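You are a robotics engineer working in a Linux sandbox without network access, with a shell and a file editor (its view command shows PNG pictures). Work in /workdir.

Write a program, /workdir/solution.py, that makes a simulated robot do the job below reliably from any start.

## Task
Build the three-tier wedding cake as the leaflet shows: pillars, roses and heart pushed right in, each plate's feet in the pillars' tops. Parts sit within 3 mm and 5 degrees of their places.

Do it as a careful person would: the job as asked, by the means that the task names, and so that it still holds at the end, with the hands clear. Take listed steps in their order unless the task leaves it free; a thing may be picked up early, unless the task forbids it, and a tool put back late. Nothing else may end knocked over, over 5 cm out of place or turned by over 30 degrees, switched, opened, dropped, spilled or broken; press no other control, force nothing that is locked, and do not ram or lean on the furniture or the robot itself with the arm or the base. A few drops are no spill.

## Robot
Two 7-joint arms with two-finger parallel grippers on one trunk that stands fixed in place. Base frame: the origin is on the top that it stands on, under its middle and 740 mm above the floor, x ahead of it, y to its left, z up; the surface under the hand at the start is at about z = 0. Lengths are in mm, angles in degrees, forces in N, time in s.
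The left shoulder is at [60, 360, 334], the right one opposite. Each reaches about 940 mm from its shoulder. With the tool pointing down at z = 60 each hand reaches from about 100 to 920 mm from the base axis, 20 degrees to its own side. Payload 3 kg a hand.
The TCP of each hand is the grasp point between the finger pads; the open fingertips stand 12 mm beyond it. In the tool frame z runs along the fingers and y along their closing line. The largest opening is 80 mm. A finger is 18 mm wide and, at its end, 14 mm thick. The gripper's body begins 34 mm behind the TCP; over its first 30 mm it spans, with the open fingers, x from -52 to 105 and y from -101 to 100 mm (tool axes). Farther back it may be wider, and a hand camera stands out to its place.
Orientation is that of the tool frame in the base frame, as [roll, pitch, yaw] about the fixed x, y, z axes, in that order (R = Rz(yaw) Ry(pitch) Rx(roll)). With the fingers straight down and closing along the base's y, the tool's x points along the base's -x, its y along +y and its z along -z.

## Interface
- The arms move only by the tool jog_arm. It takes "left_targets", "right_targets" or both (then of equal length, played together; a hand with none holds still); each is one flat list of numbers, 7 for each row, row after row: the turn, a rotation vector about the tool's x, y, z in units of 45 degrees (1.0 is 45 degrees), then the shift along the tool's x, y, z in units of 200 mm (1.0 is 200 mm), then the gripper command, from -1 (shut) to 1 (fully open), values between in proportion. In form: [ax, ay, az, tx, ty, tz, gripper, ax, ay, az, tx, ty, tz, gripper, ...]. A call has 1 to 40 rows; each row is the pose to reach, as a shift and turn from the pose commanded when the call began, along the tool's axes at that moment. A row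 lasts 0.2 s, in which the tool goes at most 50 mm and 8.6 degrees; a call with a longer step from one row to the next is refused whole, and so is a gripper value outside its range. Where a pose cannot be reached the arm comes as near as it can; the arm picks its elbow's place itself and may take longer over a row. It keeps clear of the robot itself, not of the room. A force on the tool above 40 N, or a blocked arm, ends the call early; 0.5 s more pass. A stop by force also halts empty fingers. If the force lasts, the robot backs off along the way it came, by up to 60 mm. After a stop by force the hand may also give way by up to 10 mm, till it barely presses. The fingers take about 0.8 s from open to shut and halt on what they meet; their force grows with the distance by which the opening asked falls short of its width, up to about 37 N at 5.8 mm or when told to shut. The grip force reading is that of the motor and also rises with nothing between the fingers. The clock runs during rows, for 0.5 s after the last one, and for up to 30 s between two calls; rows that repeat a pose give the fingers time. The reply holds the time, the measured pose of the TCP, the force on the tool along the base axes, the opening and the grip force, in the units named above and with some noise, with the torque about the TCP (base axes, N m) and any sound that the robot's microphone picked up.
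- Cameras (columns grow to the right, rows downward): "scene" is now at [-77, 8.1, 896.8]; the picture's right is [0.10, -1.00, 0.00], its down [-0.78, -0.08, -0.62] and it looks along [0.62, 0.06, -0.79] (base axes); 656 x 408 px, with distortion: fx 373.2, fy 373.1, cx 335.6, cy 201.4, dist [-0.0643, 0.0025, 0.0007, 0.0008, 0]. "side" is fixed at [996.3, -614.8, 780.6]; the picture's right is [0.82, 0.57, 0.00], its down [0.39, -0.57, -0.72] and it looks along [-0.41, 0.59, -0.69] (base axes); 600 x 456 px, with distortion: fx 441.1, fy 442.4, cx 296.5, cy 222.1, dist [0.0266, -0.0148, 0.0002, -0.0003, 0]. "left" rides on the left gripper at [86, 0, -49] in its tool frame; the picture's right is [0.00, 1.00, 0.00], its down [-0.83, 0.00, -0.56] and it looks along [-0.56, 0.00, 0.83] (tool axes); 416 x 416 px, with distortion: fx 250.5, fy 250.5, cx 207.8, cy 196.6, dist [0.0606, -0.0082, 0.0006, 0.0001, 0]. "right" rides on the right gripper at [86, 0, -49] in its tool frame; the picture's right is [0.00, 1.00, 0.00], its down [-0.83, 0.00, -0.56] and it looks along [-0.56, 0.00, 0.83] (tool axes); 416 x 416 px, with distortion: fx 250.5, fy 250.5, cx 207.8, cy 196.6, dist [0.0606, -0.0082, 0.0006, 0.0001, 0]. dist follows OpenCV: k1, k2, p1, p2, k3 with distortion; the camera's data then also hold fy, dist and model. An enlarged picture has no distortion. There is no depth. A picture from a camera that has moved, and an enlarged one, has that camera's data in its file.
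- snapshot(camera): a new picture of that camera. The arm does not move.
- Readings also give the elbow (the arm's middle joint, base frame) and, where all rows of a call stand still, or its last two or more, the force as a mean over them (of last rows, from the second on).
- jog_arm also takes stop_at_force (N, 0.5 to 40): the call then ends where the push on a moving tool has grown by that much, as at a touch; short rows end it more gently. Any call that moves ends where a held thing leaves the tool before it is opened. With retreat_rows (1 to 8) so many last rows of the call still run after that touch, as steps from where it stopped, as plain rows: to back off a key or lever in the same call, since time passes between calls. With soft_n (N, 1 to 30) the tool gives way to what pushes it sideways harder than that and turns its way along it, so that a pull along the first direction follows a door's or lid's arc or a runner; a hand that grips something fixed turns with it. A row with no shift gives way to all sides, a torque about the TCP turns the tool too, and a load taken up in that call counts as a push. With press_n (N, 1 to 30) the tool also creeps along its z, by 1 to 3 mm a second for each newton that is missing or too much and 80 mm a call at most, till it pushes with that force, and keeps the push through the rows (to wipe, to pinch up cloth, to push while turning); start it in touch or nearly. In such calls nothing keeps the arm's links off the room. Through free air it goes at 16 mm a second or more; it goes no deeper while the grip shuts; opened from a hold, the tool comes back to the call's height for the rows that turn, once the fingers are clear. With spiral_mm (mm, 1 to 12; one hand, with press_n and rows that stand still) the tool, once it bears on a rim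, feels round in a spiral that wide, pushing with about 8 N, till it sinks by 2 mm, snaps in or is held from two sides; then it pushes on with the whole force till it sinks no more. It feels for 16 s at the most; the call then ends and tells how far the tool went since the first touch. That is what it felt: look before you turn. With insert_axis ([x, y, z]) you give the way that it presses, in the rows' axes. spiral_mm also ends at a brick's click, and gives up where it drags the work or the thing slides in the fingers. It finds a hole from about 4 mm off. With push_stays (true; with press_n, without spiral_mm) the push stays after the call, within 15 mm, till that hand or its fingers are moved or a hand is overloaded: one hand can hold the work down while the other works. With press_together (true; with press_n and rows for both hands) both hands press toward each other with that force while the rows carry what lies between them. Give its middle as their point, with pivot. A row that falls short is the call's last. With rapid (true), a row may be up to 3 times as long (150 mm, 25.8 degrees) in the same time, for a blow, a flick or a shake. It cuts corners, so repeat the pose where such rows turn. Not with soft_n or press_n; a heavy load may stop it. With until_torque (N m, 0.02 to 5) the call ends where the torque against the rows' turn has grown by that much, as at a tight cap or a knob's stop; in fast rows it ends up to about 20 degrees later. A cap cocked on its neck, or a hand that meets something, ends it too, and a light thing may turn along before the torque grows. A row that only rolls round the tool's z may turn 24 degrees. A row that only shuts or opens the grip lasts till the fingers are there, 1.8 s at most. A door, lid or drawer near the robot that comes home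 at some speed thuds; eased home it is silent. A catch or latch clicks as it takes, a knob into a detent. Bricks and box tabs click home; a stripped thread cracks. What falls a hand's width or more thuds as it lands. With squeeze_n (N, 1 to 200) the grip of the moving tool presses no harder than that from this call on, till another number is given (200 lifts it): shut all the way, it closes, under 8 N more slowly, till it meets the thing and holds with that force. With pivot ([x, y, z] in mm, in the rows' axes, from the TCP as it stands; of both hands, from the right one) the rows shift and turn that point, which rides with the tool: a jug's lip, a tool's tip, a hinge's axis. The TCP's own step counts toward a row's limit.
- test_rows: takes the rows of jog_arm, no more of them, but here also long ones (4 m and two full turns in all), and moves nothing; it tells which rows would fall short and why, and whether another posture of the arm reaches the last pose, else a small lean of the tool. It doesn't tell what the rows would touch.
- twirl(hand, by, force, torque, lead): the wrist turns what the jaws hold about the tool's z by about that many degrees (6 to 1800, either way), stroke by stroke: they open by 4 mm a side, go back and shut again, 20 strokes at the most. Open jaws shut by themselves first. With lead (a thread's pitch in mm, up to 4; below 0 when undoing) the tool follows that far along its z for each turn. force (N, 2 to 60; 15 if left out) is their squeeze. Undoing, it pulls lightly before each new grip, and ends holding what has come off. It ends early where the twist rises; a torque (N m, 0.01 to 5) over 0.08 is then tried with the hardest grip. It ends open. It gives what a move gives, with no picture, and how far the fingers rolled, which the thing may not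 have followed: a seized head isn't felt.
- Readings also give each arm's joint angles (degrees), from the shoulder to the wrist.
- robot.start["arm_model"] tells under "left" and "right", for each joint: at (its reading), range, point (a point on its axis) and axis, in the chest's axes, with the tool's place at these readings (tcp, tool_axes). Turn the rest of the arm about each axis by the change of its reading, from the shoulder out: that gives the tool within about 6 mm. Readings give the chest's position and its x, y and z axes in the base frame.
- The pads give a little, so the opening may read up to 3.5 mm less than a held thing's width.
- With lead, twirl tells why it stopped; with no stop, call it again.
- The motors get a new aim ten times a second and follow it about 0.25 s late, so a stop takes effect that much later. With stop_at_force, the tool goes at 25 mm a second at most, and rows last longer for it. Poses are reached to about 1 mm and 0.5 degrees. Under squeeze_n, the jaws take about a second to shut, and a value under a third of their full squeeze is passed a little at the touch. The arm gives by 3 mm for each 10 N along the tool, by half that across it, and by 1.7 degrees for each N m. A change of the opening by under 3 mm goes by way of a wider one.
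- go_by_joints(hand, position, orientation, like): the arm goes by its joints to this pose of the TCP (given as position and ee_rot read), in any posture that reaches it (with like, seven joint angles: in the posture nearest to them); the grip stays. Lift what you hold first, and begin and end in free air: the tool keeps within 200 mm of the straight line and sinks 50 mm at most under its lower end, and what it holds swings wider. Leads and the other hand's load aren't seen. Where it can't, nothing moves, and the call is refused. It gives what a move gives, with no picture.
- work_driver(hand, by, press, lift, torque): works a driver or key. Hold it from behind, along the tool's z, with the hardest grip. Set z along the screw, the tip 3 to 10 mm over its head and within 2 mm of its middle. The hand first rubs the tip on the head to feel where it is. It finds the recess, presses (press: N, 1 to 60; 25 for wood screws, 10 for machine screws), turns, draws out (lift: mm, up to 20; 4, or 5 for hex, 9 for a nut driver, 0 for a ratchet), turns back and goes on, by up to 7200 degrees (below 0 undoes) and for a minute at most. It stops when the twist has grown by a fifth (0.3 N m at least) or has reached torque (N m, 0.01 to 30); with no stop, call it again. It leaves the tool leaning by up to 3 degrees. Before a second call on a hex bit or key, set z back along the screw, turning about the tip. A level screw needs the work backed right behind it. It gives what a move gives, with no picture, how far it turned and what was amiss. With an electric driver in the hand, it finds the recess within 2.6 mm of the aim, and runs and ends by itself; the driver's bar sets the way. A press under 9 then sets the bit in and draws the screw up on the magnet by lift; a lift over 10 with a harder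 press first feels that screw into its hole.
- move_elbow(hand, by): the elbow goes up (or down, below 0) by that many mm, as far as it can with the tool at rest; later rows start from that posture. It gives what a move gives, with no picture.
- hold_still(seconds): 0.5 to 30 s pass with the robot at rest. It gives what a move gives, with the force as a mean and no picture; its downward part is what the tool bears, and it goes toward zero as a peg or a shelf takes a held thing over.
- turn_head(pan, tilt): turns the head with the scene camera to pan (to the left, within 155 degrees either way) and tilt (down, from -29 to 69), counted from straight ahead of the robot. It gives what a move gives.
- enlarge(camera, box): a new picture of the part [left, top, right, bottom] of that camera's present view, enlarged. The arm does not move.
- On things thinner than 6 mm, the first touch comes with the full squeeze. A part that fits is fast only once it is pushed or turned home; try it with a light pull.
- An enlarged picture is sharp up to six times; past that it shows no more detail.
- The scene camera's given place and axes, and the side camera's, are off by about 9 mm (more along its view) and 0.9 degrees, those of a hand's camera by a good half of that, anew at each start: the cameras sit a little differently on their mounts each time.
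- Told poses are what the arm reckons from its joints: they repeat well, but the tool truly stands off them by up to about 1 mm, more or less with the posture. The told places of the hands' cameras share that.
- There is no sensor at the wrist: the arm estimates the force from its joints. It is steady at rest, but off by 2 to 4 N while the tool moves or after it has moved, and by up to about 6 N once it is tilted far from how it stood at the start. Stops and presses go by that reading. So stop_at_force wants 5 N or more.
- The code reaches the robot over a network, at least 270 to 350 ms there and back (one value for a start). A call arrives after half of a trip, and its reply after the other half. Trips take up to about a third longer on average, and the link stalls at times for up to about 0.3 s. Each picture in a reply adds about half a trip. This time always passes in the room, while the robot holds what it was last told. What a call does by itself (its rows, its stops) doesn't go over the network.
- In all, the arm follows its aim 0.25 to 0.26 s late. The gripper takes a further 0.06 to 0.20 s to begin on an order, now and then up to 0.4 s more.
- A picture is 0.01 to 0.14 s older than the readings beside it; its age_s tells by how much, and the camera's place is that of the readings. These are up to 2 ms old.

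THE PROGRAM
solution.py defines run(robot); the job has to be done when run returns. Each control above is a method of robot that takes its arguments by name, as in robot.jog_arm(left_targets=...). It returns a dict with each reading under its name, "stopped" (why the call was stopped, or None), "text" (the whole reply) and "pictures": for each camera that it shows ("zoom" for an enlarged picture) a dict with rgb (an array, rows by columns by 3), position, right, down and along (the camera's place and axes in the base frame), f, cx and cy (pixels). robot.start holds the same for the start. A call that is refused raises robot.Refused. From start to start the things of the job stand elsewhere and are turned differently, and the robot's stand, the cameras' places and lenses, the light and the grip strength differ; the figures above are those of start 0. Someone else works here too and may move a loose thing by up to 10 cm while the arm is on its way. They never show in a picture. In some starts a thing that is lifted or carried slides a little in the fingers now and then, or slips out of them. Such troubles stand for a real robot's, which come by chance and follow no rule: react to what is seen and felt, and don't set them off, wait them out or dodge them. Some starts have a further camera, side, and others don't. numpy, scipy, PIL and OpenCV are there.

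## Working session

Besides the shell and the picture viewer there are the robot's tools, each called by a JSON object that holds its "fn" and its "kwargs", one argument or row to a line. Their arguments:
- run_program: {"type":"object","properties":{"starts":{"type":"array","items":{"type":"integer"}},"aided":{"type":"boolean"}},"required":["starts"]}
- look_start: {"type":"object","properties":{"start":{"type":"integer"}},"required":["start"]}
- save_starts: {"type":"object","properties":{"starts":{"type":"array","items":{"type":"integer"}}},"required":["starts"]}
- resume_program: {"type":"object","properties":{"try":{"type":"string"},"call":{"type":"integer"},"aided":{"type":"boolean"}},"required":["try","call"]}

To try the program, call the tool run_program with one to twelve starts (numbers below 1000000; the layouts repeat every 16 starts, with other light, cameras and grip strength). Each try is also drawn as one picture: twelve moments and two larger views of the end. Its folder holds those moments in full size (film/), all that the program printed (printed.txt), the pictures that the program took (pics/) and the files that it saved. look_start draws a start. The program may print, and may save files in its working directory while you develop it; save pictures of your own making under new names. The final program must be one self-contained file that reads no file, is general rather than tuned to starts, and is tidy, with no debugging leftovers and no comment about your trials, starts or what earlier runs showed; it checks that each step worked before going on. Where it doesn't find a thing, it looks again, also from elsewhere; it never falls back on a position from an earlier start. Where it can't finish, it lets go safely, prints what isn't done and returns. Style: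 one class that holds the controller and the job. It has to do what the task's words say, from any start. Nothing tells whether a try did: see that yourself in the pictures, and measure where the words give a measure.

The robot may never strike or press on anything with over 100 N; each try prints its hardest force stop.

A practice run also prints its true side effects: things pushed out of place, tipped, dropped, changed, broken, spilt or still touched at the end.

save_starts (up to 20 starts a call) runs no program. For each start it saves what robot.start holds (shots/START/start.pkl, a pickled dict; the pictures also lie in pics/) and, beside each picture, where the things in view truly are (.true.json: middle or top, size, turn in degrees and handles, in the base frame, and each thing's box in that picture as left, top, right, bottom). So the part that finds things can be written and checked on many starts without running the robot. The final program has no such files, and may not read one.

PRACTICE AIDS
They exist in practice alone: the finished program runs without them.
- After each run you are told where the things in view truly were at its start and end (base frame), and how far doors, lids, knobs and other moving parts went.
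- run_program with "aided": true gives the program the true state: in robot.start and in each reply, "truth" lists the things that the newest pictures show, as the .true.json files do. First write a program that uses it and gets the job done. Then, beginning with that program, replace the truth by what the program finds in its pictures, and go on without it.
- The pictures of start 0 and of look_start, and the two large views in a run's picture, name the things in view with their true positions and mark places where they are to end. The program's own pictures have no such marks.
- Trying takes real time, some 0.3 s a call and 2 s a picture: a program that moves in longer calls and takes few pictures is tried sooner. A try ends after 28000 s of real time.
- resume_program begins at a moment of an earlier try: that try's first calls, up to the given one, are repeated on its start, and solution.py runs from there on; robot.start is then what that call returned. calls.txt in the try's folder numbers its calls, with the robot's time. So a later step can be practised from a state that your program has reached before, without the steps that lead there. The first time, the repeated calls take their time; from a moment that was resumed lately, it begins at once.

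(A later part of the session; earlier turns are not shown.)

```bash
cd /workdir && cat src/e_fit.py src/f_find.py
```

```text
    # ---------------------------------------------------------------- finding shapes in pictures

    def colour(self, view, name):
        """How much each pixel has the named colour, from 0 to 1, judged against the cake's icing."""
        if name not in view.maps:
            light = np.log(cv2.GaussianBlur(view.rgb, (0, 0), 0.8) + 4) - self.arms[view.hand].icing
            red, blue = light[..., 0] - light[..., 1], light[..., 2] - light[..., 1]
            margins = {
                "table": [(blue - red - 0.24) / 0.1],
                "pale": [(0.24 - blue + red) / 0.1, (0.1 - red) / 0.08, (blue + 0.12) / 0.08, (light[..., 1] + 0.65) / 0.25],
                "wood": [(red - 0.08) / 0.1, (-0.07 - blue) / 0.16, (red + 0.52 * blue) / 0.05],
                "gold": [(-0.2 - blue) / 0.16, (-0.5 * blue - red) / 0.05, (red + 0.02) / 0.05],
                "rose": [np.maximum(np.minimum(red - 0.42, blue), np.minimum(-0.03 - red, -0.1 - blue)) / 0.15]}[name]
            view.maps[name] = np.clip(np.min(margins, 0) + 0.5, 0, 1).astype(np.float32)
        return view.maps[name]

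    def edges(self, view, name, blur):
        """At one scale: the picture's gradient tensor, and the gradient of the named colour."""
        def slopes(image):
            image = cv2.GaussianBlur(image, (0, 0), blur) * (blur * 2.5 / 8)
            return cv2.Sobel(image, -1, 1, 0), cv2.Sobel(image, -1, 0, 1)

        if blur not in view.maps:
            x, y = slopes(np.log(view.rgb + 25))
            view.maps[blur] = np.dstack([(x * x).sum(2), (x * y).sum(2), (y * y).sum(2)])
        if (name, blur) not in view.maps:
            view.maps[name, blur] = np.dstack(slopes(self.colour(view, name)))
        return view.maps[blur], view.maps[name, blur]

    def visible(self, view, points, solids):
        """Which points lie inside the picture with nothing in front of them."""
        pixels = self.project(view, points)
        seen = ((pixels > 3) & (pixels < view.rgb.shape[0] - 4)).all(1)
        rays = view.pose[:3, 3] - points
        reach = norm(rays, axis=1).min()
        steps = np.r_[1.5, np.arange(5, 40, 5), np.arange(40, reach - 35, 9)][:, None, None]
        sight = points + steps * rays / norm(rays, axis=1, keepdims=True)
        bundle = sight.mean(1)
        girth = norm(sight - bundle[:, None], axis=2).max(1)
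        for solid in solids + view.grippers:
            near = distance(solid, bundle) < girth
            if near.any():
                seen &= distance(solid, sight[near].reshape(-1, 3)).reshape(-1, len(points)).min(0) > 0
        return seen

    def outline(self, view, sort, pose, solids):
        """Visible points on a thing's outline, in its own frame, with their outward normals in the picture."""
        faces = [face for face in sort.faces if carry(inv(pose), [view.pose[:3, 3]])[0, 2] > face[0, 2] + 30]
        hulls = []
        for piece in sort.pieces + faces:
            pixels = self.project(view, carry(pose, piece))
            order = cv2.convexHull(pixels.astype(np.float32), returnPoints=False)[:, 0]
            order = np.r_[order, order[0]]
            along = np.diff(pixels[order], axis=0)
            normals = along[:, ::-1] * (1, -1) / (norm(along, axis=1, keepdims=True) + 1e-9)
            hulls.append((piece[order], np.r_[0, np.cumsum(norm(along, axis=1))], normals,
                          (normals * pixels[order[:-1]]).sum(1)))
        spacing = sum(hull[1][-1] for hull in hulls) / 220
        points, outward = [], []
        for i, (corners, lengths, normals, _) in enumerate(hulls):
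            stations = np.arange(spacing / 2, lengths[-1], spacing)
            spots = np.column_stack([np.interp(stations, lengths, column) for column in corners.T])
            normals = normals[np.searchsorted(lengths, stations) - 1]
            beyond = self.project(view, carry(pose, spots)) + 0.7 * normals
            free = np.ones(len(spots), bool)
            for j, hull in enumerate(hulls[:len(sort.pieces)]):
                if j != i and i < len(sort.pieces):
                    free &= (beyond @ hull[2].T - hull[3]).max(1) > 0
            points.append(spots[free])
            outward.append(normals[free] * (-1 if i >= len(sort.pieces) and sort.peg else 1))
        points, outward = np.concatenate(points), np.concatenate(outward)
        seen = self.visible(view, carry(pose, points), solids)
        return points[seen], outward[seen]

    def match(self, view, sort, poses, outline, blur):
        """How well each point of the outline lies on an edge of the picture, for each of the poses."""
        points, (x, y) = outline[0], outline[1].T
        pixels = self.project(view, carry(poses, points))
        tensor, slope = (self.sample(image, pixels) for image in self.edges(view, sort.colour, blur))
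        across = tensor[..., 0] * x * x + 2 * tensor[..., 1] * x * y + tensor[..., 2] * y * y
        across, along = np.sqrt(np.abs([across, tensor[..., 0] + tensor[..., 2] - across]))
        edge = across / (across + 0.15) - along / (along + 0.15)
        return edge - 0.5 * (slope[..., 0] * x + slope[..., 1] * y)

    def fit(self, sort, pose, views, spread, solids, axes=np.eye(4), rounds=10):
        """The pose near the given one at which a thing's outline suits the pictures best, and how well it does.

        spread says by how much the pose may be off: three shifts and three turns, in the given axes.
        """
        pivot = axes.copy()
        pivot[:3, 3] = carry(pose, [sort.middle])[0]
        local, spread = inv(pivot) @ pose, np.array(spread, float)
        mean, shape = np.zeros(6), np.eye(6)
        for step in range(rounds):
            if step % 3 == 0:
                outlines = [self.outline(view, sort, pivot @ twist(mean * spread) @ local, solids) for view in views]
                seen = [(view, outline) for view, outline in zip(views, outlines) if len(outline[0]) > 15]
                if not seen:
                    return pose, 0.0
            trials = mean + self.random.standard_normal((300 if step < 2 else 120, 6)) @ shape.T
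            poses = pivot @ twist(trials * spread) @ local
            scores = -0.002 * (trials ** 2).sum(1)
            for view, outline in seen:
                scatter = np.median(self.project(view, carry(poses[:30], outline[0][::8])).std(0).max(1))
                blur = 2 ** int(np.clip(np.log2(scatter + 1e-9) - 0.5, 0, 3))
                scores += self.match(view, sort, poses, outline, blur).mean(1) / len(seen)
            best = trials[np.argsort(-scores)[:16]]
            mean = best.mean(0)
            shape = np.linalg.cholesky(0.9 * np.cov(best.T) + 0.2 * shape @ shape.T + 1e-9 * np.eye(6))
        pose = pivot @ twist(mean * spread) @ local
        return pose, self.quality(sort, pose, views, solids)

    def quality(self, sort, pose, views, solids):
        """How surely the pictures show the thing at this pose: near 0 for not at all, over 0.4 for plainly."""
        marks = []
        for view in views:
            outline, core = self.outline(view, sort, pose, solids), carry(pose, sort.core)
            core = core[self.visible(view, core, solids)]
            if len(outline[0]) > 15 and len(core) > 5:
                filled = self.sample(self.colour(view, sort.colour), self.project(view, core)).mean()
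                blur = 1.5 if view.f < 2.2 * norm(core[0] - view.pose[:3, 3]) else 3
                scores, normals = self.match(view, sort, pose[None], outline, blur)[0], outline[1]
                pinned = np.linalg.eigvalsh(normals.T * np.maximum(scores, 0.01) @ normals)
                typical = np.sort(scores)[len(scores) // 10:-len(scores) // 4].mean()
                marks.append(typical * min(1, filled / 0.7) * min(1, 5 * pinned[0] / pinned[1], len(core) / 18))
        return float(np.mean(marks)) if marks else 0.0

    def guesses(self, sort, view, levels):
        """Poses of rest, on surfaces at these levels, in which a thing would cover a patch of its colour."""
        solids, mask = self.clutter(), self.colour(view, sort.colour)
        scale = view.f / (view.pose[2, 3] - 40)
        stride = max(1, int(sort.width * scale / 6))
        small = cv2.resize(mask, None, fx=0.25, fy=0.25, interpolation=cv2.INTER_AREA)
        standout = mask - 0.8 * cv2.resize(cv2.GaussianBlur(small, (0, 0), 0.1 * sort.width * scale), mask.shape)
        pixels = np.argwhere(cv2.blur(standout, (stride, stride))[::stride, ::stride] > 0.22)[:, ::-1] * stride
        found = []
        for level, stance in product(levels, sort.stances if len(pixels) else []):
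            middle, neck = carry(moved(stance, level * UP), [sort.middle, (sort.peg + 3) * UP])
            spots = self.unproject(view, pixels, middle[2])
            spots = spots[(np.abs(spots[:, :2] - (560, 40)) < (400, 640)).all(1)]
            for solid in solids:
                spots = spots[(distance(solid, spots) > 0) & (distance(solid, spots + neck - middle) > 0)]
            if level:
                spots = spots[np.min([distance(solid, spots * (1, 1, 0) + (0, 0, level - 2)) for solid in solids], 0) < 0]
            if len(spots):
                shifts = spots - middle + level * UP
                scores = self.sample(standout, self.project(view, carry(stance, sort.core) + shifts[:, None])).mean(1)
                found += [(scores[i], moved(stance, shifts[i])) for i in np.argsort(-scores)[:25] if scores[i] > 0.1]
        return [pose for _, pose in sorted(found, key=lambda guess: -guess[0])]

    def search(self, sort, view, count, levels):
        """Where a picture may show further things of a sort: pairs of pose and quality."""
        tried, found = [], []
        for pose in self.guesses(sort, view, levels):
            spot = carry(pose, [sort.middle])[0]
            if len(tried) < 4 * count + 3 and not any(norm(spot - other) < 0.8 * sort.width and pose[:3, 2] @ axis > 0.5
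                                                      and abs(spot[2] - other[2]) < 5 for other, axis in tried):
                tried.append((spot, pose[:3, 2]))
                size, turn = 2 + sort.width / 14, 0 if sort.round and tilt(pose) < 45 else 6
                found.append(self.fit(sort, pose, [view], (size, size, 0, 0, 0, turn), self.clutter(), rounds=7))
        return found

    # ---------------------------------------------------------------- keeping track of the things

    def having(self, sort):
        return [thing for thing in self.things if thing.kind is sort]

    def add(self, sort, pose, placed=False):
        self.things.append(SimpleNamespace(kind=sort, pose=pose, placed=placed, studied=placed))
        return self.things[-1]

    def forget(self, thing):
        self.things = [other for other in self.things if other is not thing]

    @staticmethod
    def centre(sort, pose):
        return carry(pose, [sort.middle])[0]

    def carriers(self, sort):
        return [hand for hand, arm in self.arms.items() if arm.load is not None and arm.load.kind is sort]

    def missing(self, sort):
        return sort.count - len(self.carriers(sort)) - len(self.having(sort))

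    @staticmethod
    def nearer_first(point):
        return HANDS if point[1] > 0 else HANDS[::-1]

    def take_stock(self, view, sorts, levels):
        """Drops the loose things that a picture shows to be gone, then adds the missing ones that it shows."""
        for thing in [thing for thing in self.things if not thing.placed]:
            sort, solids = thing.kind, self.clutter(thing)
            if (self.visible(view, carry(thing.pose, sort.core), solids).mean() > 0.7
                    and self.fit(sort, thing.pose, [view], (2, 2, 0, 0, 0, 1), solids, rounds=6)[1] < 0.15):
                self.forget(thing)
        for sort in filter(self.missing, sorts):
            hits = self.search(sort, view, self.missing(sort), levels if sort.peg else (0,))
            for pose, mark in sorted(hits, key=lambda hit: -hit[1]):
                core = carry(pose, sort.core)
                if mark > 0.25 and self.missing(sort) and not any(
                        self.covered(view, core, other) for other in self.things if other.kind.colour == sort.colour):
                    close = self.photo(view.hand, core.mean(0), 1.3 * sort.length + 50)
                    pose, mark = self.fit(sort, pose, [close], self.slack(sort, pose, 2, 0), self.clutter(), rounds=8)
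                    if mark > sort.sure:
                        self.add(sort, pose)

    def covered(self, view, points, thing):
        """Whether most of these points fall on a known thing of a like size in the picture."""
        hull = cv2.convexHull(self.project(view, carry(thing.pose, thing.kind.bulk[:, :3])).astype(np.float32))
        inside = [cv2.pointPolygonTest(hull, tuple(pixel), False) > 0 for pixel in self.project(view, points)]
        return np.mean(inside) > 0.5 and thing.kind.width < 3 * np.ptp(points, axis=0).max()

    @staticmethod
    def slack(sort, pose, across, up):
        """How far a thing at rest may be off a pose, for a fit: an upright one stays upright."""
        lean = 0 if tilt(pose) < 1 else 4
        return across, across, up, lean, lean, 0 if sort.round and not lean else 4

    def scan(self, sorts=KINDS):
        """Looks over the table from one station after another until nothing of these sorts is missing."""
        for number, (hand, point, slants, reach, yaws) in enumerate(STATIONS):
            if not any(map(self.missing, sorts)):
                break
            try:
                if self.arms[OTHER[hand]].aim[2, 3] < 300:
                    self.park(OTHER[hand])
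                view = self.look(hand, np.array(point), 2000, slants, (reach,), yaws=yaws, near=200)
            except Setback:
                continue
            tops = {round(thing.pose[2, 3]) for sort in (BOTTOM, MIDDLE, TOP) for thing in self.having(sort)}
            self.take_stock(view, sorts, (0, 12, BLOCK_HEIGHT, *tops) if number > 2 else (0,))
            self.overviews[number], view.maps = view, {}
        blocks = [solid for thing in self.things if thing.kind.colour == "wood" for solid in self.solids(thing)]
        for part in [thing for thing in self.things if thing.kind.peg and not thing.studied]:
            if tilt(part.pose) > 1 or all(distance(solid, part.pose[None, :3, 3])[0] > -5 for solid in blocks):
                self.study(part)

    def study(self, part):
        """Makes out, from two sides, how a part that is out of its block lies, and what is next to it."""
        sort, spot = part.kind, self.centre(part.kind, part.pose)
        hand = self.nearer_first(spot)[0]
        views = [self.look(hand, spot, 230, (25, 12, 40), (260, 320), part)]
        yaws = heading(views[0].pose[:3, 2]) + np.r_[70:300:20]
        views.append(self.look(hand, spot, 230, (30, 42, 15), (260, 320), part, yaws=yaws))
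        self.forget(part)
        for thing in self.things:
            if not thing.placed and norm(self.centre(thing.kind, thing.pose) - spot) < 130:
                pose, mark = self.fit(thing.kind, thing.pose, views, self.slack(thing.kind, thing.pose, 2, 0), self.clutter(thing))
                thing.pose = self.squared(thing.kind, pose) if mark > thing.kind.sure else thing.pose
        level = max(carry(part.pose, sort.bulk[:, :3])[:, 2].min(), 0) if tilt(part.pose) > 45 else 0
        hits = [hit for view in views for hit in self.search(sort, view, 1, {0, level if level > 8 else 0})]
        best = sort.sure, None
        for pose in [part.pose] + [pose for pose, _ in sorted(hits, key=lambda hit: -hit[1])[:5]]:
            if norm(self.centre(sort, pose) - spot) < 60:
                for lean in (0, 10) if tilt(pose) < 1 else (10,):
                    turn = 0 if sort.round and not lean else 8
                    pose, mark = self.fit(sort, pose, views, (4, 4, 5, lean, lean, turn), self.clutter(), rounds=14)
                    best = max(best, (mark - lean / 200, pose), key=lambda entry: entry[0])
        if best[1] is not None:
            self.add(sort, self.squared(sort, best[1])).studied = True

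    @staticmethod
    def squared(sort, pose):
        """A round part's pose with its x level, since its turn about its own axis means nothing."""
        return spun(pose, np.cross(UP, pose[:3, 2])) if sort.round and tilt(pose) > 1 else pose

    def refit(self, thing, views):
        """Brings a thing's pose up to date from these pictures; it is forgotten if the last one does not show it."""
        sort, solids = thing.kind, self.clutter(thing)
        spread = self.slack(sort, thing.pose, 3, 1.5 if sort.peg and len(views) > 1 else 0)
        pose, _ = self.fit(sort, thing.pose, views, spread, solids)
        if self.quality(sort, pose, views[-1:], solids) < 0.6 * sort.sure:
            self.forget(thing)
            raise Setback(f"the {sort.name} is no longer where it was")
        thing.pose = spun(pose, thing.pose[:3, 0]) if sort.round else pose

    def loose(self, sort):
        """The things of a sort that are still to be placed, upright ones first."""
        self.scan([other for other in KINDS if not any(other is lost for lost in self.given_up)])
        self.given_up = [other for other in KINDS if self.missing(other) and not other.grips and other is not MIDDLE]
        things = [thing for thing in self.having(sort) if not thing.placed]
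        if not things:
            raise Setback(f"no {sort.name} was found")
        return sorted(things, key=lambda thing: (round(tilt(thing.pose) / 30), thing.studied))

    def orient(self):
        """Finds the bottom tier, calibrates both cameras on it and ties both arms to one frame."""
        self.things = []
        self.scan([BOTTOM])
        if self.missing(BOTTOM):
            raise Setback("the bottom tier was not found")
        tier = self.things[0]
        poses = {hand: self.calibrate(hand, tier) for hand in HANDS[::-1]}
        middle = np.mean([pose[:3, 3] for pose in poses.values()], 0)
        tier.pose = frame((*middle[:2], BOTTOM.top), heading(sum(pose[:3, 0] for pose in poses.values())))
        tier.placed, self.overviews = True, {}
        for hand, arm in self.arms.items():
            arm.bias = tier.pose[:3, 3] - poses[hand][:3, 3]
            arm.aim = moved(arm.aim, arm.bias)
```

```bash
cd /workdir && cat src/g_pegs.py
```

```text
    # ---------------------------------------------------------------- taking up and putting down

    def approach(self, hand, thing, grip):
        """The option of taking a thing with a grip: from afar, from near, into the grip and up."""
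        hold = thing.pose @ grip.tool
        path = [hold @ frame((0, 0, -back)) for back in (120, 45, 20, 0)] + [moved(hold, (thing.kind.peg + 25) * UP)]
        slope = 180 - tilt(hold)
        return SimpleNamespace(path=path, grip=grip, gap=grip.opening, slope=slope,
                               cost=grip.cost + 0.4 * slope + self.effort(hand, hold))

    def approaches(self, hand, thing):
        options = [self.approach(hand, thing, grip) for grip in thing.kind.grips if (thing.pose @ grip.tool)[2, 2] < -0.5]
        return self.plan(hand, options, self.obstacles(thing))

    def holds(self, hand):
        width = self.arms[hand].load.grip.width
        return 0.6 * width < self.gap(hand) < width + 9

    def take(self, hand, thing, option):
        """Goes for a thing, looking at it twice on the way, grips it and lifts it."""
        arm, sort, grip, views = self.arms[hand], thing.kind, option.grip, []
        arm.gap = grip.opening
        self.go(hand, option)
        for stage in (1, 2):
            views.append(self.photo(hand, self.centre(sort, thing.pose), 1.2 * sort.length + 40))
            self.refit(thing, views)
            option = next(self.plan(hand, [self.approach(hand, thing, grip)], self.obstacles(thing)), None)
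            if option is None:
                raise Setback(f"there is no room to take the {sort.name} this way")
            self.ease(hand, option.path[stage])
        reached = self.ease(hand, option.path[3], step=4, stop_at_force=7)
        if reached:
            self.grip(hand, 0, sort.squeeze)
        arm.load = SimpleNamespace(kind=sort, grasp=inv(grip.tool), grip=grip, origin=thing.pose, failures=0)
        if not reached or not self.holds(hand):
            self.let_go(hand)
            self.forget(thing)
            raise Setback(f"the fingers missed the {sort.name}")
        self.forget(thing)
        if not self.jog({hand: [moved(arm.aim, (sort.peg + 25) * UP)]}, stop_at_force=12) or not self.holds(hand):
            raise Setback(f"the {sort.name} did not come up in the fingers")

    def let_go(self, hand, back=60):
        """Opens the fingers and draws them back."""
        arm = self.arms[hand]
        opening, arm.load = arm.load.grip.opening, None
        self.grip(hand, opening)
        self.jog({hand: [arm.aim @ frame((0, 0, -back))]}, step=20)

    def free_spots(self):
        """Places on the bare table with room round them, the roomiest first."""
        spots = lattice(range(440, 800, 30), range(-500, 560, 30), [0])
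        room = np.min([distance(solid, spots + 20 * UP) for solid in self.obstacles()[1:]], 0)
        bare = [max(self.sample(self.colour(view, "table"), self.project(view, spot + ring(70, 12))).mean()
                    for view in self.overviews.values()) > 0.9 for spot in spots]
        order = np.argsort(norm(spots - (600, 0, 0), axis=1) / 8 - np.minimum(room, 130))
        return spots[order][np.array(bare)[order] & (room[order] > 70)]

    def set_down(self, hand):
        """Puts what a hand holds on the bare table; a peg part so that it can be taken up well, if that can be."""
        arm, tolls, choice = self.arms[hand], {}, None
        sort, spots = arm.load.kind, self.free_spots()
        spots = spots[np.argsort(SIDE[hand] * spots[:, 1] < 0, kind="stable")][:15:3]
        stances = [stance for stance in sort.stances if carry(stance, sort.bulk[:, :3])[:, 2].min() < 3]
        for spot, stance in product(spots, stances[::-1][::4] + stances[:1]):
            pose, options = moved(stance, spot - self.centre(sort, stance) * (1, 1, 0)), []
            for spin in SPINS if sort.round else (0, 180):
                hold = moved(pose, 1.5 * UP) @ frame(yaw=spin) @ inv(arm.load.grasp)
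                if hold[2, 2] < -0.6:
                    options.append(SimpleNamespace(path=[moved(hold, 80 * UP), moved(hold, 20 * UP), hold], pose=pose,
                                                   cost=180 - tilt(hold) + self.effort(hand, hold)))
            option = next(self.plan(hand, options, self.obstacles(), gap=arm.load.grip.opening), None)
            choice = choice or option
            if option and (not sort.peg or self.choose_grip(SimpleNamespace(kind=sort, pose=pose), tolls)):
                choice = option
                break
        if choice is None:
            raise Setback(f"there is no room to put the {sort.name} down")
        self.go(hand, choice)
        self.move(hand, choice.path[1])
        self.ease(hand, choice.path[2], step=3, stop_at_force=6)
        self.let_go(hand)
        self.add(sort, choice.pose)

    # ---------------------------------------------------------------- roses, pillars and the heart

    def insertions(self, hand, sort, grasp, gap):
        """Yields the ways to bring a part that is held like this into one of its free holes.

        A part that is held from above takes the farthest hole, which leaves the near ones for a leaning hand.
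        """
        tier, options = self.having(sort.tier)[0], []
        filled = [carry(inv(tier.pose) @ thing.pose, [sort.peg * UP])[0] for thing in self.having(sort) if thing.placed]
        free = [socket for socket in sort.seats if all(norm(socket - other) > 10 for other in filled)]
        free.sort(key=lambda socket: -norm(carry(tier.pose, [socket]) - self.arms[hand].points[1]))
        for (rank, socket), spin in product(enumerate(free), SPINS if sort.round else (90, 270)):
            seat = frame(socket - sort.peg * UP, spin)
            home = tier.pose @ seat @ inv(grasp)
            path = [moved(home, (sort.peg + HOVER) * UP), home, home @ frame((0, 0, -60))]
            options.append(SimpleNamespace(path=path, seat=seat, cost=self.effort(hand, home) + 30 * rank * (tilt(home) > 160)))
        return self.plan(hand, options, self.obstacles(), gap=gap)

    def choose_grip(self, part, tolls):
        """The best hand and approach for taking a part and then putting it in; tolls keeps what the latter costs."""
        least, choice = np.inf, None
        for hand in self.nearer_first(part.pose[:3, 3]):
            for option in self.approaches(hand, part):
                grip, key = option.grip, (hand, option.grip.family)
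                if option.cost > least - 25:
                    break
                if key not in tolls:
                    way = grip.family and next(self.insertions(hand, part.kind, inv(grip.tool), grip.opening), None)
                    tolls[key] = way.cost if way else np.inf
                if option.cost + tolls[key] < least:
                    least, choice = option.cost + tolls[key], (hand, option)
        return choice

    def fetch(self, sort):
        """Takes up a part so that it can be put in; one that lies too awkwardly is first laid out in the open."""
        parts, tolls = self.loose(sort), {}
        for part in parts:
            choice = self.choose_grip(part, tolls)
            if choice:
                return self.take(choice[0], part, choice[1])
        for part in parts:
            for hand in self.nearer_first(part.pose[:3, 3]):
                for option in self.approaches(hand, part):
                    self.take(hand, part, option)
                    self.set_down(hand)
                    raise Setback(f"the {sort.name} had to be laid out anew")
        self.forget(parts[0])
        raise Setback(f"the {sort.name} cannot be reached")

    def post_lookout(self, hand, work, point, tier, slants, turns=range(0, 360, 15)):
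        """Takes a hand to its work, and the other's camera to where it sees a point there across this one's sight."""
        other, closing = OTHER[hand], heading(work.path[0][:3, 1])
        sight = self.obstacles(tier) + self.arm_solids(hand, work.way[0], pad=0)
        options = self.viewpoints(other, point, slants, (330, 400), sight, closing + np.array(turns), near=12)
        for option in options:
            option.cost += 0.02 * wrap(option.yaw - closing, 180) ** 2
        busy = [solid for joints in work.way[::2] + work.way[-1:] for solid in self.arm_solids(hand, joints, pad=35)]
        option = next(self.plan(other, options, self.obstacles() + busy, spare=20), None)
        if option is not None:
            self.go(other, option)
        self.go(hand, work)
        posted = option is not None and apart(self.tool(other), option.path[0])[0] < 10
        return [hand, other] if posted else [hand]

    def hole_offset(self, view, tier, near):
        """How far from their known places a tier's holes appear in a picture, going mostly by the one near a point."""
        grey = np.log(cv2.GaussianBlur(view.rgb.mean(2), (0, 0), 0.7) + 10)
        shifts, offsets, weights = lattice(*[np.linspace(-6.5, 6.5, 45)] * 2, [0]), [], []
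        for socket, bore in zip(carry(tier.pose, tier.kind.sockets), tier.kind.bores):
            inner, outer = (self.sample(grey, self.project(view, socket + shifts[:, None] + ring(bore + side, 32)))
                            for side in (-0.7, 0.7))
            rim = np.clip((outer - inner) / 0.3, -1, 1).mean(1)
            if rim.max() > 0.75:
                offsets.append(shifts[rim > rim.max() - 0.12].mean(0))
                weights.append((20 + norm(socket - near)) ** -2)
        return np.average(offsets, 0, weights) if offsets else None

    def shift_cake(self, motion):
        for thing in self.things:
            if thing.placed:
                thing.pose = motion @ thing.pose

    def gauge(self, hand, views):
        """Measures how the load sits in the fingers, which squash it a little if it is cake."""
        load, tool = self.arms[hand].load, self.tool(hand)
        if not self.holds(hand):
            raise Setback(f"the {load.kind.name} slipped out of the fingers")
        squash = 1 if load.kind.peg else (self.gap(hand) + 1.5) / (2 * load.kind.radius)
        expected = tool @ np.diag([1, squash, 1, 1]) @ load.grasp
        for spread in (2.5, 0.7, 2.5, 1.5, 5, 1.5), (6, 1, 8, 2, 20, 2):
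            pose, mark = self.fit(load.kind, expected, views, spread, self.clutter(), tool, rounds=14)
            if mark > 0.15:
                load.grasp = inv(tool) @ pose @ inv(expected) @ tool @ load.grasp
                return
        raise Setback(f"the {load.kind.name} cannot be made out in the fingers")

    def insert(self, hand):
        """Lines the held part up with a hole by sight, pushes it right in, lets go and checks that it sits."""
        load = self.arms[hand].load
        sort, tier = load.kind, self.having(load.kind.tier)[0]
        work = next(self.insertions(hand, sort, load.grasp, load.grip.opening), None)
        if work is None:
            raise Setback(f"the {sort.name} cannot be put in as it is held")
        hole = carry(tier.pose @ work.seat, [sort.peg * UP])[0]
        eyes, offsets = self.post_lookout(hand, work, hole, tier, (62, 52, 70)), {}

        def pictures(height):
            views = [self.photo(eye, hole + (height + sort.length) * 0.4 * UP, sort.length + height + 50) for eye in eyes]
            for view in views:
                offset = self.hole_offset(view, tier, hole)
                offsets[view.hand] = offsets.get(view.hand) if offset is None else offset
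            if all(offset is None for offset in offsets.values()):
                self.find_cake(tier)
            own = np.zeros(3) if offsets[hand] is None else offsets[hand]
            for view in views[1:]:
                view.pose = moved(view.pose, 0 if offsets[view.hand] is None else own - offsets[view.hand])
            return views, moved(tier.pose @ work.seat, own)

        def tool_at(height):
            place = spun(seat, (self.tool(hand) @ load.grasp)[:3, 0]) if sort.round else seat
            return moved(place, (sort.peg + height) * UP) @ inv(load.grasp)

        height = HOVER
        for _ in range(6):
            views, seat = pictures(height)
            self.gauge(hand, views)
            shift, angle = apart(self.tool(hand) @ load.grasp, tool_at(height) @ load.grasp)
            if angle > 10:
                raise Setback(f"the {sort.name} turned in the fingers")
            if height < HOVER and shift < 1.5 and angle < 3:
                depths = np.r_[4, 2:-9:-1.5, -12:4 - sort.peg:-4, np.array([3.5, 2, 0.7, -0.5]) - sort.peg]
                self.ease(hand, *map(tool_at, depths), stop_at_force=6)
                if self.tool(hand)[2, 3] < tool_at(3 - sort.peg)[2, 3]:
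                    break
                self.move(hand, moved(self.arms[hand].aim, (tool_at(9) - self.tool(hand))[2, 3] * UP), step=10)
            else:
                self.ease(hand, tool_at(9), step=10, rest=2)
            height = 9
        else:
            raise Setback(f"the {sort.name} does not go into its hole")
        self.let_go(hand)
        views = pictures(-sort.peg)[0] if tier.kind is BOTTOM else [self.photo(eye, hole, 2 * sort.length) for eye in eyes]
        pose, mark = self.fit(sort, seat, views, (1, 1, 4, 1, 1, 0 if sort.round else 4), self.clutter())
        shift, angle = apart(pose, seat)
        if mark < 0.15 or shift > 2.5 or angle > 4.5:
            if mark > 0.15:
                self.add(sort, frame(pose[:3, 3], heading(pose[:3, 0]))).studied = True
            raise Setback(f"the {sort.name} does not sit in its place")
        self.add(sort, tier.pose @ work.seat, placed=True)

    def find_cake(self, tier):
        raise Setback("the cake's holes were not seen")

    def mount_part(self, sort):
        if not self.carriers(sort):
            self.fetch(sort)
        self.insert(self.carriers(sort)[0])
```

```bash
cd /workdir && cat src/h_tiers.py src/i_job.py src/z_run.py; cat tools/dev.py; cat tools/fake2.py; cat build.sh; cat tools/sum.sh
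```

```text
    # ---------------------------------------------------------------- the upper tiers

    def measure(self, tier, view):
        """A tier's pose from the holes in its top and, for the top tier, from its six pink dots; None if unseen."""
        holes = self.holes(view, tier.pose[2, 3])
        holes = holes[norm(holes[:, :3] - tier.pose[:3, 3], axis=1) < tier.kind.radius]
        if tier.kind is not TOP:
            return self.triangle(holes, norm(tier.kind.sockets[0]))
        if len(holes) != 1:
            return None
        red = cv2.GaussianBlur(np.log(view.rgb[..., 0] + 4) - np.log(view.rgb[..., 1] + 4), (0, 0), 2)
        dots = ring(39, 360, -9)
        facing = dots[:, :2] @ (view.pose[:2, 3] - holes[0, :2]) > 0
        pink = (self.sample(red, self.project(view, dots + holes[0, :3])) * facing).reshape(6, 60).sum(0)
        return frame(holes[0, :3], 180 + wrap(np.argmax(pink), 60))

    def locate(self, tier, *levels):
        """Finds a tier's pose from where both cameras' lines of sight cross; its top is likely at one of the levels."""
        sightings, views, yaws = [], [], np.r_[0:360:20]
        for hand in self.nearer_first(tier.pose[:3, 3])[::-1]:
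            view = self.look(hand, tier.pose[:3, 3], 2.6 * tier.kind.plate, (34, 45, 25), (260, 330), tier, yaws=yaws)
            pose = self.measure(tier, view)
            if pose is None:
                self.forget(tier)
                raise Setback(f"the {tier.kind.name} is not where it should be")
            ray = view.pose[:3, 3] - pose[:3, 3]
            sightings.append((pose, ray / ray[2]))
            views.append(view)
            yaws = heading(view.pose[:3, 2]) + np.r_[70:300:20]
        (first, one), (second, two) = sightings
        rise = (second - first)[:3, 3] @ (one - two) / norm(one - two) ** 2
        rise = next((level - first[2, 3] for level in levels if abs(first[2, 3] + rise - level) < 2.5), rise)
        yaw = heading(first[:3, 0])
        yaw += wrap(heading(second[:3, 0]) - yaw, 60) / 2
        tier.pose = frame((first[:3, 3] + second[:3, 3] + rise * (one + two)) / 2, yaw)
        pose, mark = self.fit(tier.kind, tier.pose, views, (3, 3, 1.5, 4, 4, 0), self.clutter(tier), rounds=14)
        if tilt(pose) > 3 and mark > 0.35:
            tier.pose = pose

    def tier_seat(self, sort):
        """Where a tier belongs: on the pillars of the tier below, turned as that is."""
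        post = TALL if sort is MIDDLE else SHORT
        return moved(self.having(post.tier)[0].pose, (post.height - post.peg + sort.height) * UP)

    def confirm(self, sort):
        """Checks that a tier which was just let go stands with its feet in the pillars' tops."""
        seat = self.tier_seat(sort)
        tier = self.add(sort, seat)
        self.locate(tier, seat[2, 3])
        turn = heading(tier.pose[:3, 0]) - heading(seat[:3, 0])
        tier.pose = tier.pose @ frame(yaw=wrap(turn, 60 if sort is TOP else 120) - turn)
        if np.greater(apart(tier.pose, seat), (2.5, 4)).any():
            raise Setback(f"the {sort.name} does not sit on its pillars")
        tier.placed = True

    def waiting_tier(self, sort):
        """Finds a tier that is to be put on; if it is nowhere on the table, it may stand askew on the cake."""
        try:
            tier = self.loose(sort)[0]
        except Setback:
            tier = self.add(sort, self.tier_seat(sort))
        self.locate(tier, *[stance[2, 3] for stance in sort.stances])
        return tier

    def leave_riser(self, sort, pose):
        if abs(pose[2, 3] - sort.top) < 3:
            riser = SimpleNamespace(solids=[drum(np.eye(4), sort.riser, 0, RISER_HEIGHT)])
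            self.fixtures += self.solids(SimpleNamespace(kind=riser, pose=frame((*pose[:2, 3], 0))))

    @staticmethod
    def cradle(pose, bearing, lean, out):
        """The tool's pose when the sides of its open fingers stand out mm off the rim of the middle tier's plate."""
        reach = np.sqrt(MIDDLE.plate ** 2 - (CRADLE_GAP / 2) ** 2) + out
        return pose @ frame(yaw=bearing) @ frame((reach, 0, 2 - MIDDLE.height), 180, -lean) @ DOWN @ frame((9, 0, -5))

    def cradles(self, tier, stages):
        """Yields pairs of options for both hands to hold the middle tier between them through these stages."""
        pairs = []
        for lean, bearing in product((24, 19, 14), range(0, 360, 10)):
            if -25 < wrap(bearing + heading(tier.pose[:3, 0]) - 90) + 90 < 205:
                pair = {}
                for hand, side in zip(HANDS, (bearing, bearing + 180)):
                    path = [self.cradle(pose, side, lean, out) for pose, out in stages]
                    pair[hand] = SimpleNamespace(path=path, side=side, lean=lean, gap=CRADLE_GAP,
                                                 cost=3 * (24 - lean) + max(abs(self.roll(hand, path[1]) + 45) - 110, 0))
                pairs.append(pair)
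        solids, found = self.obstacles(tier), []
        for pair in sorted(pairs, key=lambda pair: pair["left"].cost + pair["right"].cost):
            if found and pair["left"].cost + pair["right"].cost >= min(cost for cost, _ in found):
                found.sort(key=lambda entry: entry[0])
                yield found.pop(0)[1]
            if all(any(self.plan(hand, [option], solids, spare=15)) for hand, option in pair.items()):
                ways = [[option.way[int(i)] for i in np.linspace(0, len(option.way) - 1, 10)] for option in pair.values()]
                room = min(self.clearance(self.limbs("left", left), self.arm_solids("right", right, 0), enough=70)
                           for left, right in zip(*ways))
                if room > 25:
                    found.append((pair["left"].cost + pair["right"].cost + 70 - room, pair))
        yield from (pair for _, pair in sorted(found, key=lambda entry: entry[0]))

    def sag(self, hand, pose):
        """How far below a pose the cradled middle tier hangs on one hand's side, going by its pink ribbon."""
        view = self.photo(hand, self.centre(MIDDLE, pose), 240)
        side = frame(pose[:3, 3], heading(view.pose[:3, 3] - pose[:3, 3]))
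        heights = np.arange(-68, -25, 0.25)
        colours = self.sample(view.rgb, self.project(view, carry(side, lattice([58], range(-15, 16, 3), heights))))
        red = (np.log(colours[:, 0] + 4) - np.log(colours[:, 1] + 4)).reshape(-1, len(heights)).mean(0)
        band = np.convolve(red - np.median(red), np.full(45, 1 / 45), "same")
        return RIBBON - heights[band.argmax()] if band.max() > 0.15 else np.inf

    def mount_middle(self, sort):
        """Carries the middle tier by the rim of its plate, pressed lightly between both hands, onto the pillars."""
        tier = self.waiting_tier(sort)
        found, seat = tier.pose, self.tier_seat(sort)
        start = frame(carry(found, [-sort.height * UP])[0] + sort.height * UP, heading(found[:3, 0]))
        lifted, over = moved(start, (seat[2, 3] + HOVER - start[2, 3]) * UP), moved(seat, HOVER * UP)
        raised, low, across = moved(start, 15 * UP), moved(seat, (FOOT + 1) * UP), glide(lifted, over)
        stages = [(moved(start, 90 * UP), CLEAR), (moved(start, 40 * UP), CLEAR), (start, CLEAR), (start, SNUG)]
        stages += [(pose, SNUG) for pose in [lifted] + across[5::6] + [over, low]]
        pair = next(self.cradles(tier, stages + [(low, CLEAR), (moved(low, 90 * UP), CLEAR)]), None)
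        if pair is None:
            raise Setback("the hands cannot get at the middle tier from both sides")

        def both(poses, out=SNUG, **options):
            return self.jog({hand: [self.cradle(pose, option.side, option.lean, out) for pose in poses]
                             for hand, option in pair.items()}, **options)

        def squeeze(pose, out=SNUG):
            return both([pose], 1, step=3) and both([pose], out, step=0.4)

        def loosen(pose):
            """Opens slowly, so that the tier stays in the middle while it springs back and slides down."""
            both([pose], 1, step=0.25)
            both([pose], CLEAR, step=2)

        def leave(pose):
            both([moved(pose, 90 * UP)], CLEAR, step=20)

        self.park("right")
        for hand in HANDS:
            self.arms[hand].gap = CRADLE_GAP
            self.travel(hand, pair[hand].path[0], pair[hand].joints)
        self.refit(tier, [self.photo(hand, self.centre(sort, start), 240) for hand in HANDS])
        if apart(tier.pose, found)[0] > 3:
            raise Setback("the middle tier was moved")
        if not (both([moved(start, 30 * UP)], CLEAR) and both([start], CLEAR, step=5, stop_at_force=8)):
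            leave(start)
            raise Setback("the hands met something beside the middle tier")
        gripped = squeeze(start) and both(glide(start, raised))
        if not gripped or max(abs(self.sag(hand, raised)) for hand in HANDS) > 4:
            both([start], step=3)
            loosen(start)
            leave(start)
            raise Setback("the middle tier did not come up between the hands")
        self.forget(tier)
        self.leave_riser(sort, start)
        if not both(glide(raised, lifted) + across):
            both([lifted] + glide(lifted, start), step=15, turn=2)
            loosen(start)
            leave(start)
            raise Setback("the middle tier could not be carried to the cake")
        sag = np.mean([self.sag(hand, over) for hand in HANDS])
        if sag > 12:
            both([over], CLEAR)
            leave(over)
            raise Setback("the middle tier slipped from between the hands")
        low = moved(low, sag * UP)
        both(glide(over, low), rest=2)
        loosen(low)
        for out in -2, -4, SNUG:
            if all(abs(self.sag(hand, seat)) < 1.5 for hand in HANDS):
                break
            low = moved(seat, 3 * UP)
            squeeze(low, out)
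            loosen(low)
        leave(low)
        self.confirm(sort)

    def feet_show(self, before, after, pose):
        """How plainly feet have appeared under the top tier, between two pictures taken from one place."""
        points = (ring(32, 3, -TOP.height)[:, None] + lattice((-1, 0, 1), (-1, 0, 1), (-5, -4, -3))).reshape(-1, 3)
        old, new = (np.log(self.sample(view.rgb, self.project(view, carry(pose, points))) + 25) for view in (before, after))
        return np.abs(new - old).mean()

    def placings(self, hand, grasp):
        """Yields the ways to stand the top tier, held like this, on its pillars."""
        options = []
        for turn in (0, 120, -120):
            seat = self.tier_seat(TOP) @ frame(yaw=turn)
            path = [moved(seat @ inv(grasp), rise * UP) for rise in (FOOT + HOVER, 0, 60)]
            options.append(SimpleNamespace(path=path, seat=seat, cost=abs(turn) + self.effort(hand, path[1])))
        return self.plan(hand, options, self.obstacles(), gap=80)

    def mount_top(self, sort):
        """Takes the top tier gently by its sides, makes sure of where its feet are and stands it on the pillars."""
        if not self.carriers(sort):
            tier = self.waiting_tier(sort)
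            choice = next(((hand, option) for hand in self.nearer_first(tier.pose[:3, 3])
                           for option in self.approaches(hand, tier) if any(self.placings(hand, inv(option.grip.tool)))), None)
            if choice is None:
                raise Setback("the top tier cannot be reached")
            self.take(choice[0], tier, choice[1])
            self.leave_riser(sort, tier.pose)
        hand = self.carriers(sort)[0]
        load = self.arms[hand].load
        work = next(self.placings(hand, load.grasp), None)
        if work is None:
            raise Setback("the top tier cannot be put on as it is held")
        feet, levels = work.seat[:3, 3] + (15 - sort.height) * UP, []
        eyes = self.post_lookout(hand, work, feet, None, (90, 94, 87), range(0, 360, 60))
        if len(eyes) < 2:
            raise Setback("the top tier's feet cannot be watched")
        for rise in FOOT + 9, FOOT + 3:
            views = [self.photo(eye, feet + 20 * UP, 150) for eye in eyes]
            self.gauge(hand, views)
            held = self.tool(hand) @ load.grasp
            levels.append(views[1])
            if tilt(held) > 10:
                raise Setback("the top tier turned in the fingers")
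            if len(levels) == 2:
                right, wrong = (self.feet_show(*levels, held @ frame(yaw=yaw)) for yaw in (0, 60))
                if wrong > 1.5 * right:
                    load.grasp = load.grasp @ frame(yaw=np.copysign(60, wrap(180 - heading(load.origin[:3, 0]))))
                if right < 1.5 * wrong:
                    raise Setback("the top tier's feet are not over the pillars")
            self.ease(hand, moved(work.seat, rise * UP) @ inv(load.grasp), step=8, turn=3, rest=2)
        self.ease(hand, moved(work.seat, (FOOT - 2) * UP) @ inv(load.grasp), step=1, stop_at_force=5)
        for force in 3, 2, 1:
            self.grip(hand, 0, force)
        self.let_go(hand)
        self.confirm(sort)

    # ---------------------------------------------------------------- the job

    def recover(self):
        """After a setback: empty fingers are opened, and a load that keeps giving trouble is put down."""
        for hand, arm in self.arms.items():
            if np.greater(apart(self.tool(hand), arm.aim), (6, 3)).any():
                arm.aim = self.tool(hand)
            if arm.load is not None:
                arm.load.failures += 1
                if not self.holds(hand):
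                    self.let_go(hand, back=0)
                elif arm.load.failures > 3:
                    self.set_down(hand)

    def persist(self, step, *arguments, tries=10):
        """Runs a step until it works, or raises its last setback."""
        for attempt in range(tries):
            try:
                if attempt:
                    self.recover()
                return step(*arguments)
            except (Setback, self.robot.Refused) as trouble:
                print(f"Setback: {trouble}")
                reason = str(trouble)
        raise Setback(reason)

    def withdraw(self, hand):
        if self.arms[hand].load is not None:
            self.set_down(hand)
        self.park(hand)

    def build(self):
        steps = [(self.mount_part, ROSE), (self.mount_part, TALL), (self.mount_middle, MIDDLE),
                 (self.mount_part, SHORT), (self.mount_top, TOP), (self.mount_part, HEART)]
        try:
            self.persist(self.orient, tries=3)
            for step, sort in steps:
                while sum(thing.placed for thing in self.having(sort)) < sort.count:
                    self.persist(step, sort)
        except Setback as trouble:
            print(f"Giving up: {trouble}")
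        for hand in HANDS:
            try:
                self.persist(self.withdraw, hand, tries=3)
            except Setback as trouble:
                print(f"The {hand} hand is not clear: {trouble}")
        undone = [sort.name for _, sort in steps if sum(thing.placed for thing in self.having(sort)) < sort.count]
        print("Not done: " + ", ".join(undone) if undone else "The cake is built.")


def run(robot):
    CakeBuilder(robot).build()


# ---- development logging only
import pickle,time,traceback,sys,resource,base64,copy
np.set_printoptions(suppress=True,linewidth=220,precision=2)
def run(robot):
    if 'RESUME' in globals():
        S=pickle.loads(base64.b64decode(RESUME));CakeBuilder.describe_arm=lambda s,h:S['arms'][h]
    k=CakeBuilder(robot)
    if 'RESUME' in globals():
        for nm,p,pl in S['things']:k.add([s for s in KINDS if s.name==nm][0],p,pl).studied=True
        for h,a in k.arms.items():a.aim=S['aims'][h] if S['aims'] else k.tool(h);a.gap=min(80,round(k.gap(h)));a.load=None
        for v in S['overviews']:v.rgb=cv2.imdecode(v.rgb,1).astype(np.float32);v.maps={}
        k.overviews=dict(enumerate(S['overviews']));k.fixtures=S['fixtures'];k.orient=lambda:None
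    log=dict(views=[],fits=[],events=[]);t0=time.time();out=open('trace.txt','w')
    def say(*a):
        out.write('%.0f/%.0f #%d '%(k.reading['time_s'],time.time()-t0,n[0])+' '.join('%.2f'%x if isinstance(x,(float,np.floating)) else str(x) for x in a)+'\n');out.flush()
    n=[0];last=[None];k.say=say
    def P(p):return '%s t%.1f y%.1f'%(p[:3,3].round(1),tilt(p),heading(p[:3,0]) if tilt(p)<45 or tilt(p)>135 else heading(p[:3,2]))
    def wrapm(name,after=None,before=None):
        f=getattr(k,name)
        def g(*a,**kw):
            if before:before(*a,**kw)
            r=f(*a,**kw)
            if after:after(r,*a,**kw)
            return r
        setattr(k,name,g)
    def idx(v):return getattr(v,'n',-1)
    def dump():
        for v in log['views']:k.rectify(v)
        arms={h:SimpleNamespace(**{**vars(a),'load':None}) for h,a in k.arms.items()}
        pickle.dump(dict(log,arms=arms,things=[(t.kind.name,t.pose,t.placed) for t in k.things]),open('log.pkl','wb'))
    def a_call(r,c,**kw):
        n[0]+=1
        if c=='enlarge':
            last[0]=r.get('truth');return
        if c=='test_rows':say('  test_rows',{a:b for a,b in r.items() if a!='pictures'});return
        for h in HANDS:
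            if h+'_targets' in kw or kw.get('hand')==h:
                say('  .',c[:3],h[0],len(kw.get(h+'_targets',[]))//7,P(k.tool(h)),'lag',np.array(apart(k.tool(h),k.arms[h].aim)),'F',np.array(r[h+'_wrist_force']).round(1),'gap',r[h+'_finger_gap'],r[h+'_finger_force'],('STOP '+r['stopped'][:200]) if r['stopped'] else '')
        if 'sound' in r['text'].lower():say('   SOUND',[l for l in r['text'].split('\n') if 'sound' in l.lower()])
    wrapm('call',a_call)
    def a_photo(v,*a,**kw):
        v.stack=[f.name for f in traceback.extract_stack() if f.name not in('g','a_photo','run','<listcomp>')][-4:];v.tools={h:k.tool(h) for h in HANDS};v.things=[(t.kind.name,t.pose.copy(),t.placed) for t in k.things];v.call=n[0];v.truth=k.truth=last[0];v.n=len(log['views']);v.aims={h:a.aim for h,a in k.arms.items()};v.fixtures=list(k.fixtures);v.over=[idx(w) for w in k.overviews.values()];w=copy.copy(v);w.maps={};w.rgb=cv2.imencode('.png',v.rgb.astype(np.uint8))[1];log['views'].append(w);v.n%25==0 and dump();say('  photo',len(log['views'])-1,v.hand,v.stack[-3:])
    wrapm('photo',a_photo)
    def a_fit(r,sort,pose,views,spread,*a,**kw):
        who=[f.name for f in traceback.extract_stack() if f.name not in('g','a_fit','<listcomp>')][-1]
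        if who=='search':return
        log['fits'].append(dict(who=who,sort=sort.name,start=pose,pose=r[0],q=r[1],views=[idx(v) for v in views],spread=spread,vp=[v.pose.copy() for v in views]))
        if who!='take_stock' or len(log['views'])-1==idx(views[0]) and views[0].f>260:say(' fit',len(log['fits'])-1,who,sort.name,log['fits'][-1]['views'],'q',r[1],P(r[0]),'d',(r[0]-pose)[:3,3].round(1),'a%.1f'%apart(r[0],pose)[1])
    wrapm('fit',a_fit)
    wrapm('add',lambda r,*a,**kw:say('ADD',r.kind.name,P(r.pose),'placed' if r.placed else ''))
    wrapm('hole_offset',lambda r,v,*a:say(' offset',v.hand,r))
    wrapm('measure',lambda r,t,v:say(' measure',v.hand,None if r is None else P(r)))
    def a_grip(r,h,g,f=200):
        if f<4:
            v=k.photo(OTHER[h],k.tool(h)[:3,3]-35*UP,150);say(' soft',f,r,[(t['centre'],t['tilt']) for t in k.truth or [] if 'top cake' in t['name']])
    wrapm('grip',a_grip)
    wrapm('sag',lambda r,h,p:say(' sag',h,r))
    wrapm('feet_show',lambda r,*a:say(' feet',float(r)))
    wrapm('locate',lambda r,t,*a:say(' located',P(t.pose)))
    wrapm('calibrate',lambda r,h,t:say('CAL',h,P(r),k.arms[h].skew[:3,3],k.arms[h].focus))
    wrapm('take',before=lambda h,t,o:say('TAKE',h,t.kind.name,P(t.pose),getattr(o.grip,'family',''),'slope',o.slope,'room',o.room))
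    wrapm('post_lookout',lambda r,*a:say(' eyes',r),lambda h,w,*a:say('WORK',h,P(w.path[1]),'room',w.room))
    wrapm('set_down',before=lambda h:say('SET DOWN',h))
    wrapm('park',before=lambda h:say(' park',h))
    wrapm('recover',before=lambda:say('RECOVER'))
    init=Setback.__init__
    Setback.__init__=lambda s,*a:(init(s,*a),say('SETBACK',*a))[0]
    try:
        DEV(k) if 'DEV' in globals() else k.build()
    except Exception:
        traceback.print_exc(file=sys.stdout)
    finally:
        dump();say('END','MB',resource.getrusage(resource.RUSAGE_SELF).ru_maxrss//1024,'cpu',time.process_time())
"""whole job on the kinematic stand-in with perception stubbed; usage: fake2.py N..."""
import sys,os,time,pickle,numpy as np
sys.path.insert(0,'/workdir/tools')
from fake import Fake
from kin import truth
M={};exec(open('/workdir/solution.py').read(),M);globals().update({k:v for k,v in M.items() if not k.startswith('__')})
KN={'bottom':BOTTOM,'middle':MIDDLE,'top cake':TOP,'white':TALL,'gold':SHORT,'rose':ROSE,'heart':HEART,'pillar block':PILLAR_BLOCK,'flower block':FLOWER_BLOCK,'leaflet':LEAFLET}
def poses(T):
    out=[]
    for t in T:
        key=[a for a in KN if a in t['name']]
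        if not key:continue
        s=KN[key[0]];c=np.array(t['centre'],float)
        if s.peg:P=frame(c,t['yaw'],0,t['tilt'] if t['tilt']>5 else 0)@frame((0,0,-t['size'][2]/2))
        elif s is LEAFLET:P=frame((*c[:2],0),t['yaw']-90)
        elif s.round:P=frame((*c[:2],s.top),t['yaw']+90)
        else:P=frame(c,t['yaw'])
        out.append((s,P))
    return out
def DEV(k):
    R=k.robot;T=poses(ALL.get(N) or truth(N))
    for s,P in T:k.add(s,P,s is BOTTOM).studied=True
    if k.missing(BOTTOM):k.add(BOTTOM,frame((615,50,88),180),True)
    print(N,'unknown',[s.name for s in KINDS if k.missing(s)],end=' ')
    k.orient=lambda:None;k.scan=lambda *a:None;k.fit=lambda s,p,*a,**kw:(p,.8);k.quality=lambda *a:.8;k.hole_offset=lambda *a:np.zeros(3);k.measure=lambda t,v:t.pose
    k.holds=lambda h:True;k.sag=lambda *a:0;fs=iter([1,0]*9);k.feet_show=lambda *a:next(fs)
    k.overviews={0:k.photo('left')};sample=k.sample;k.sample=lambda im,px,*a:np.ones(3)
    jog=R.jog_arm
    def j(**kw):
        r=jog(**kw)
        for h in HANDS:
            if k.arms[h].load:r[h+'_finger_gap']=k.arms[h].load.grip.width
        return r
    R.jog_arm=j;k.build()
M['DEV']=DEV
ALL=pickle.load(open('/workdir/tools/alltruth.pkl','rb')) if os.path.exists('/workdir/tools/alltruth.pkl') else {}
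for N in map(int,sys.argv[1:]):
    os.makedirs(f'/tmp/f{N}',exist_ok=True);os.chdir(f'/tmp/f{N}');t=time.time();R=Fake(N,M);M['run'](R);print('  sim %.0f s, real %.0f s, calls %d'%(R.r['time_s'],time.time()-t,R.n))
#!/bin/bash
cd /workdir
if [ "$1" = dev ]; then cat src/[a-y]_*.py tools/dev.py $2 > solution.py; else cat src/[a-z]_*.py > solution.py; fi
python3 -m py_compile solution.py && wc -l solution.py
#!/bin/bash
# short digest of dev runs: sum.sh 019
for d in /workdir/runs/$1*; do echo "== $d"; grep -v photo $d/trace.txt | grep 'SETBACK\|STOP\|SOUND\|END\|SET DOWN\|sag\|feet\|soft\|located\|CAL' | sed 's/np.float64//g' | cut -c1-${2:-130} | awk '/ sag /{printf "sag %s ",$5;next} / feet /{printf "feet %s ",$4;next} / CAL /{next} {print}'; done
```

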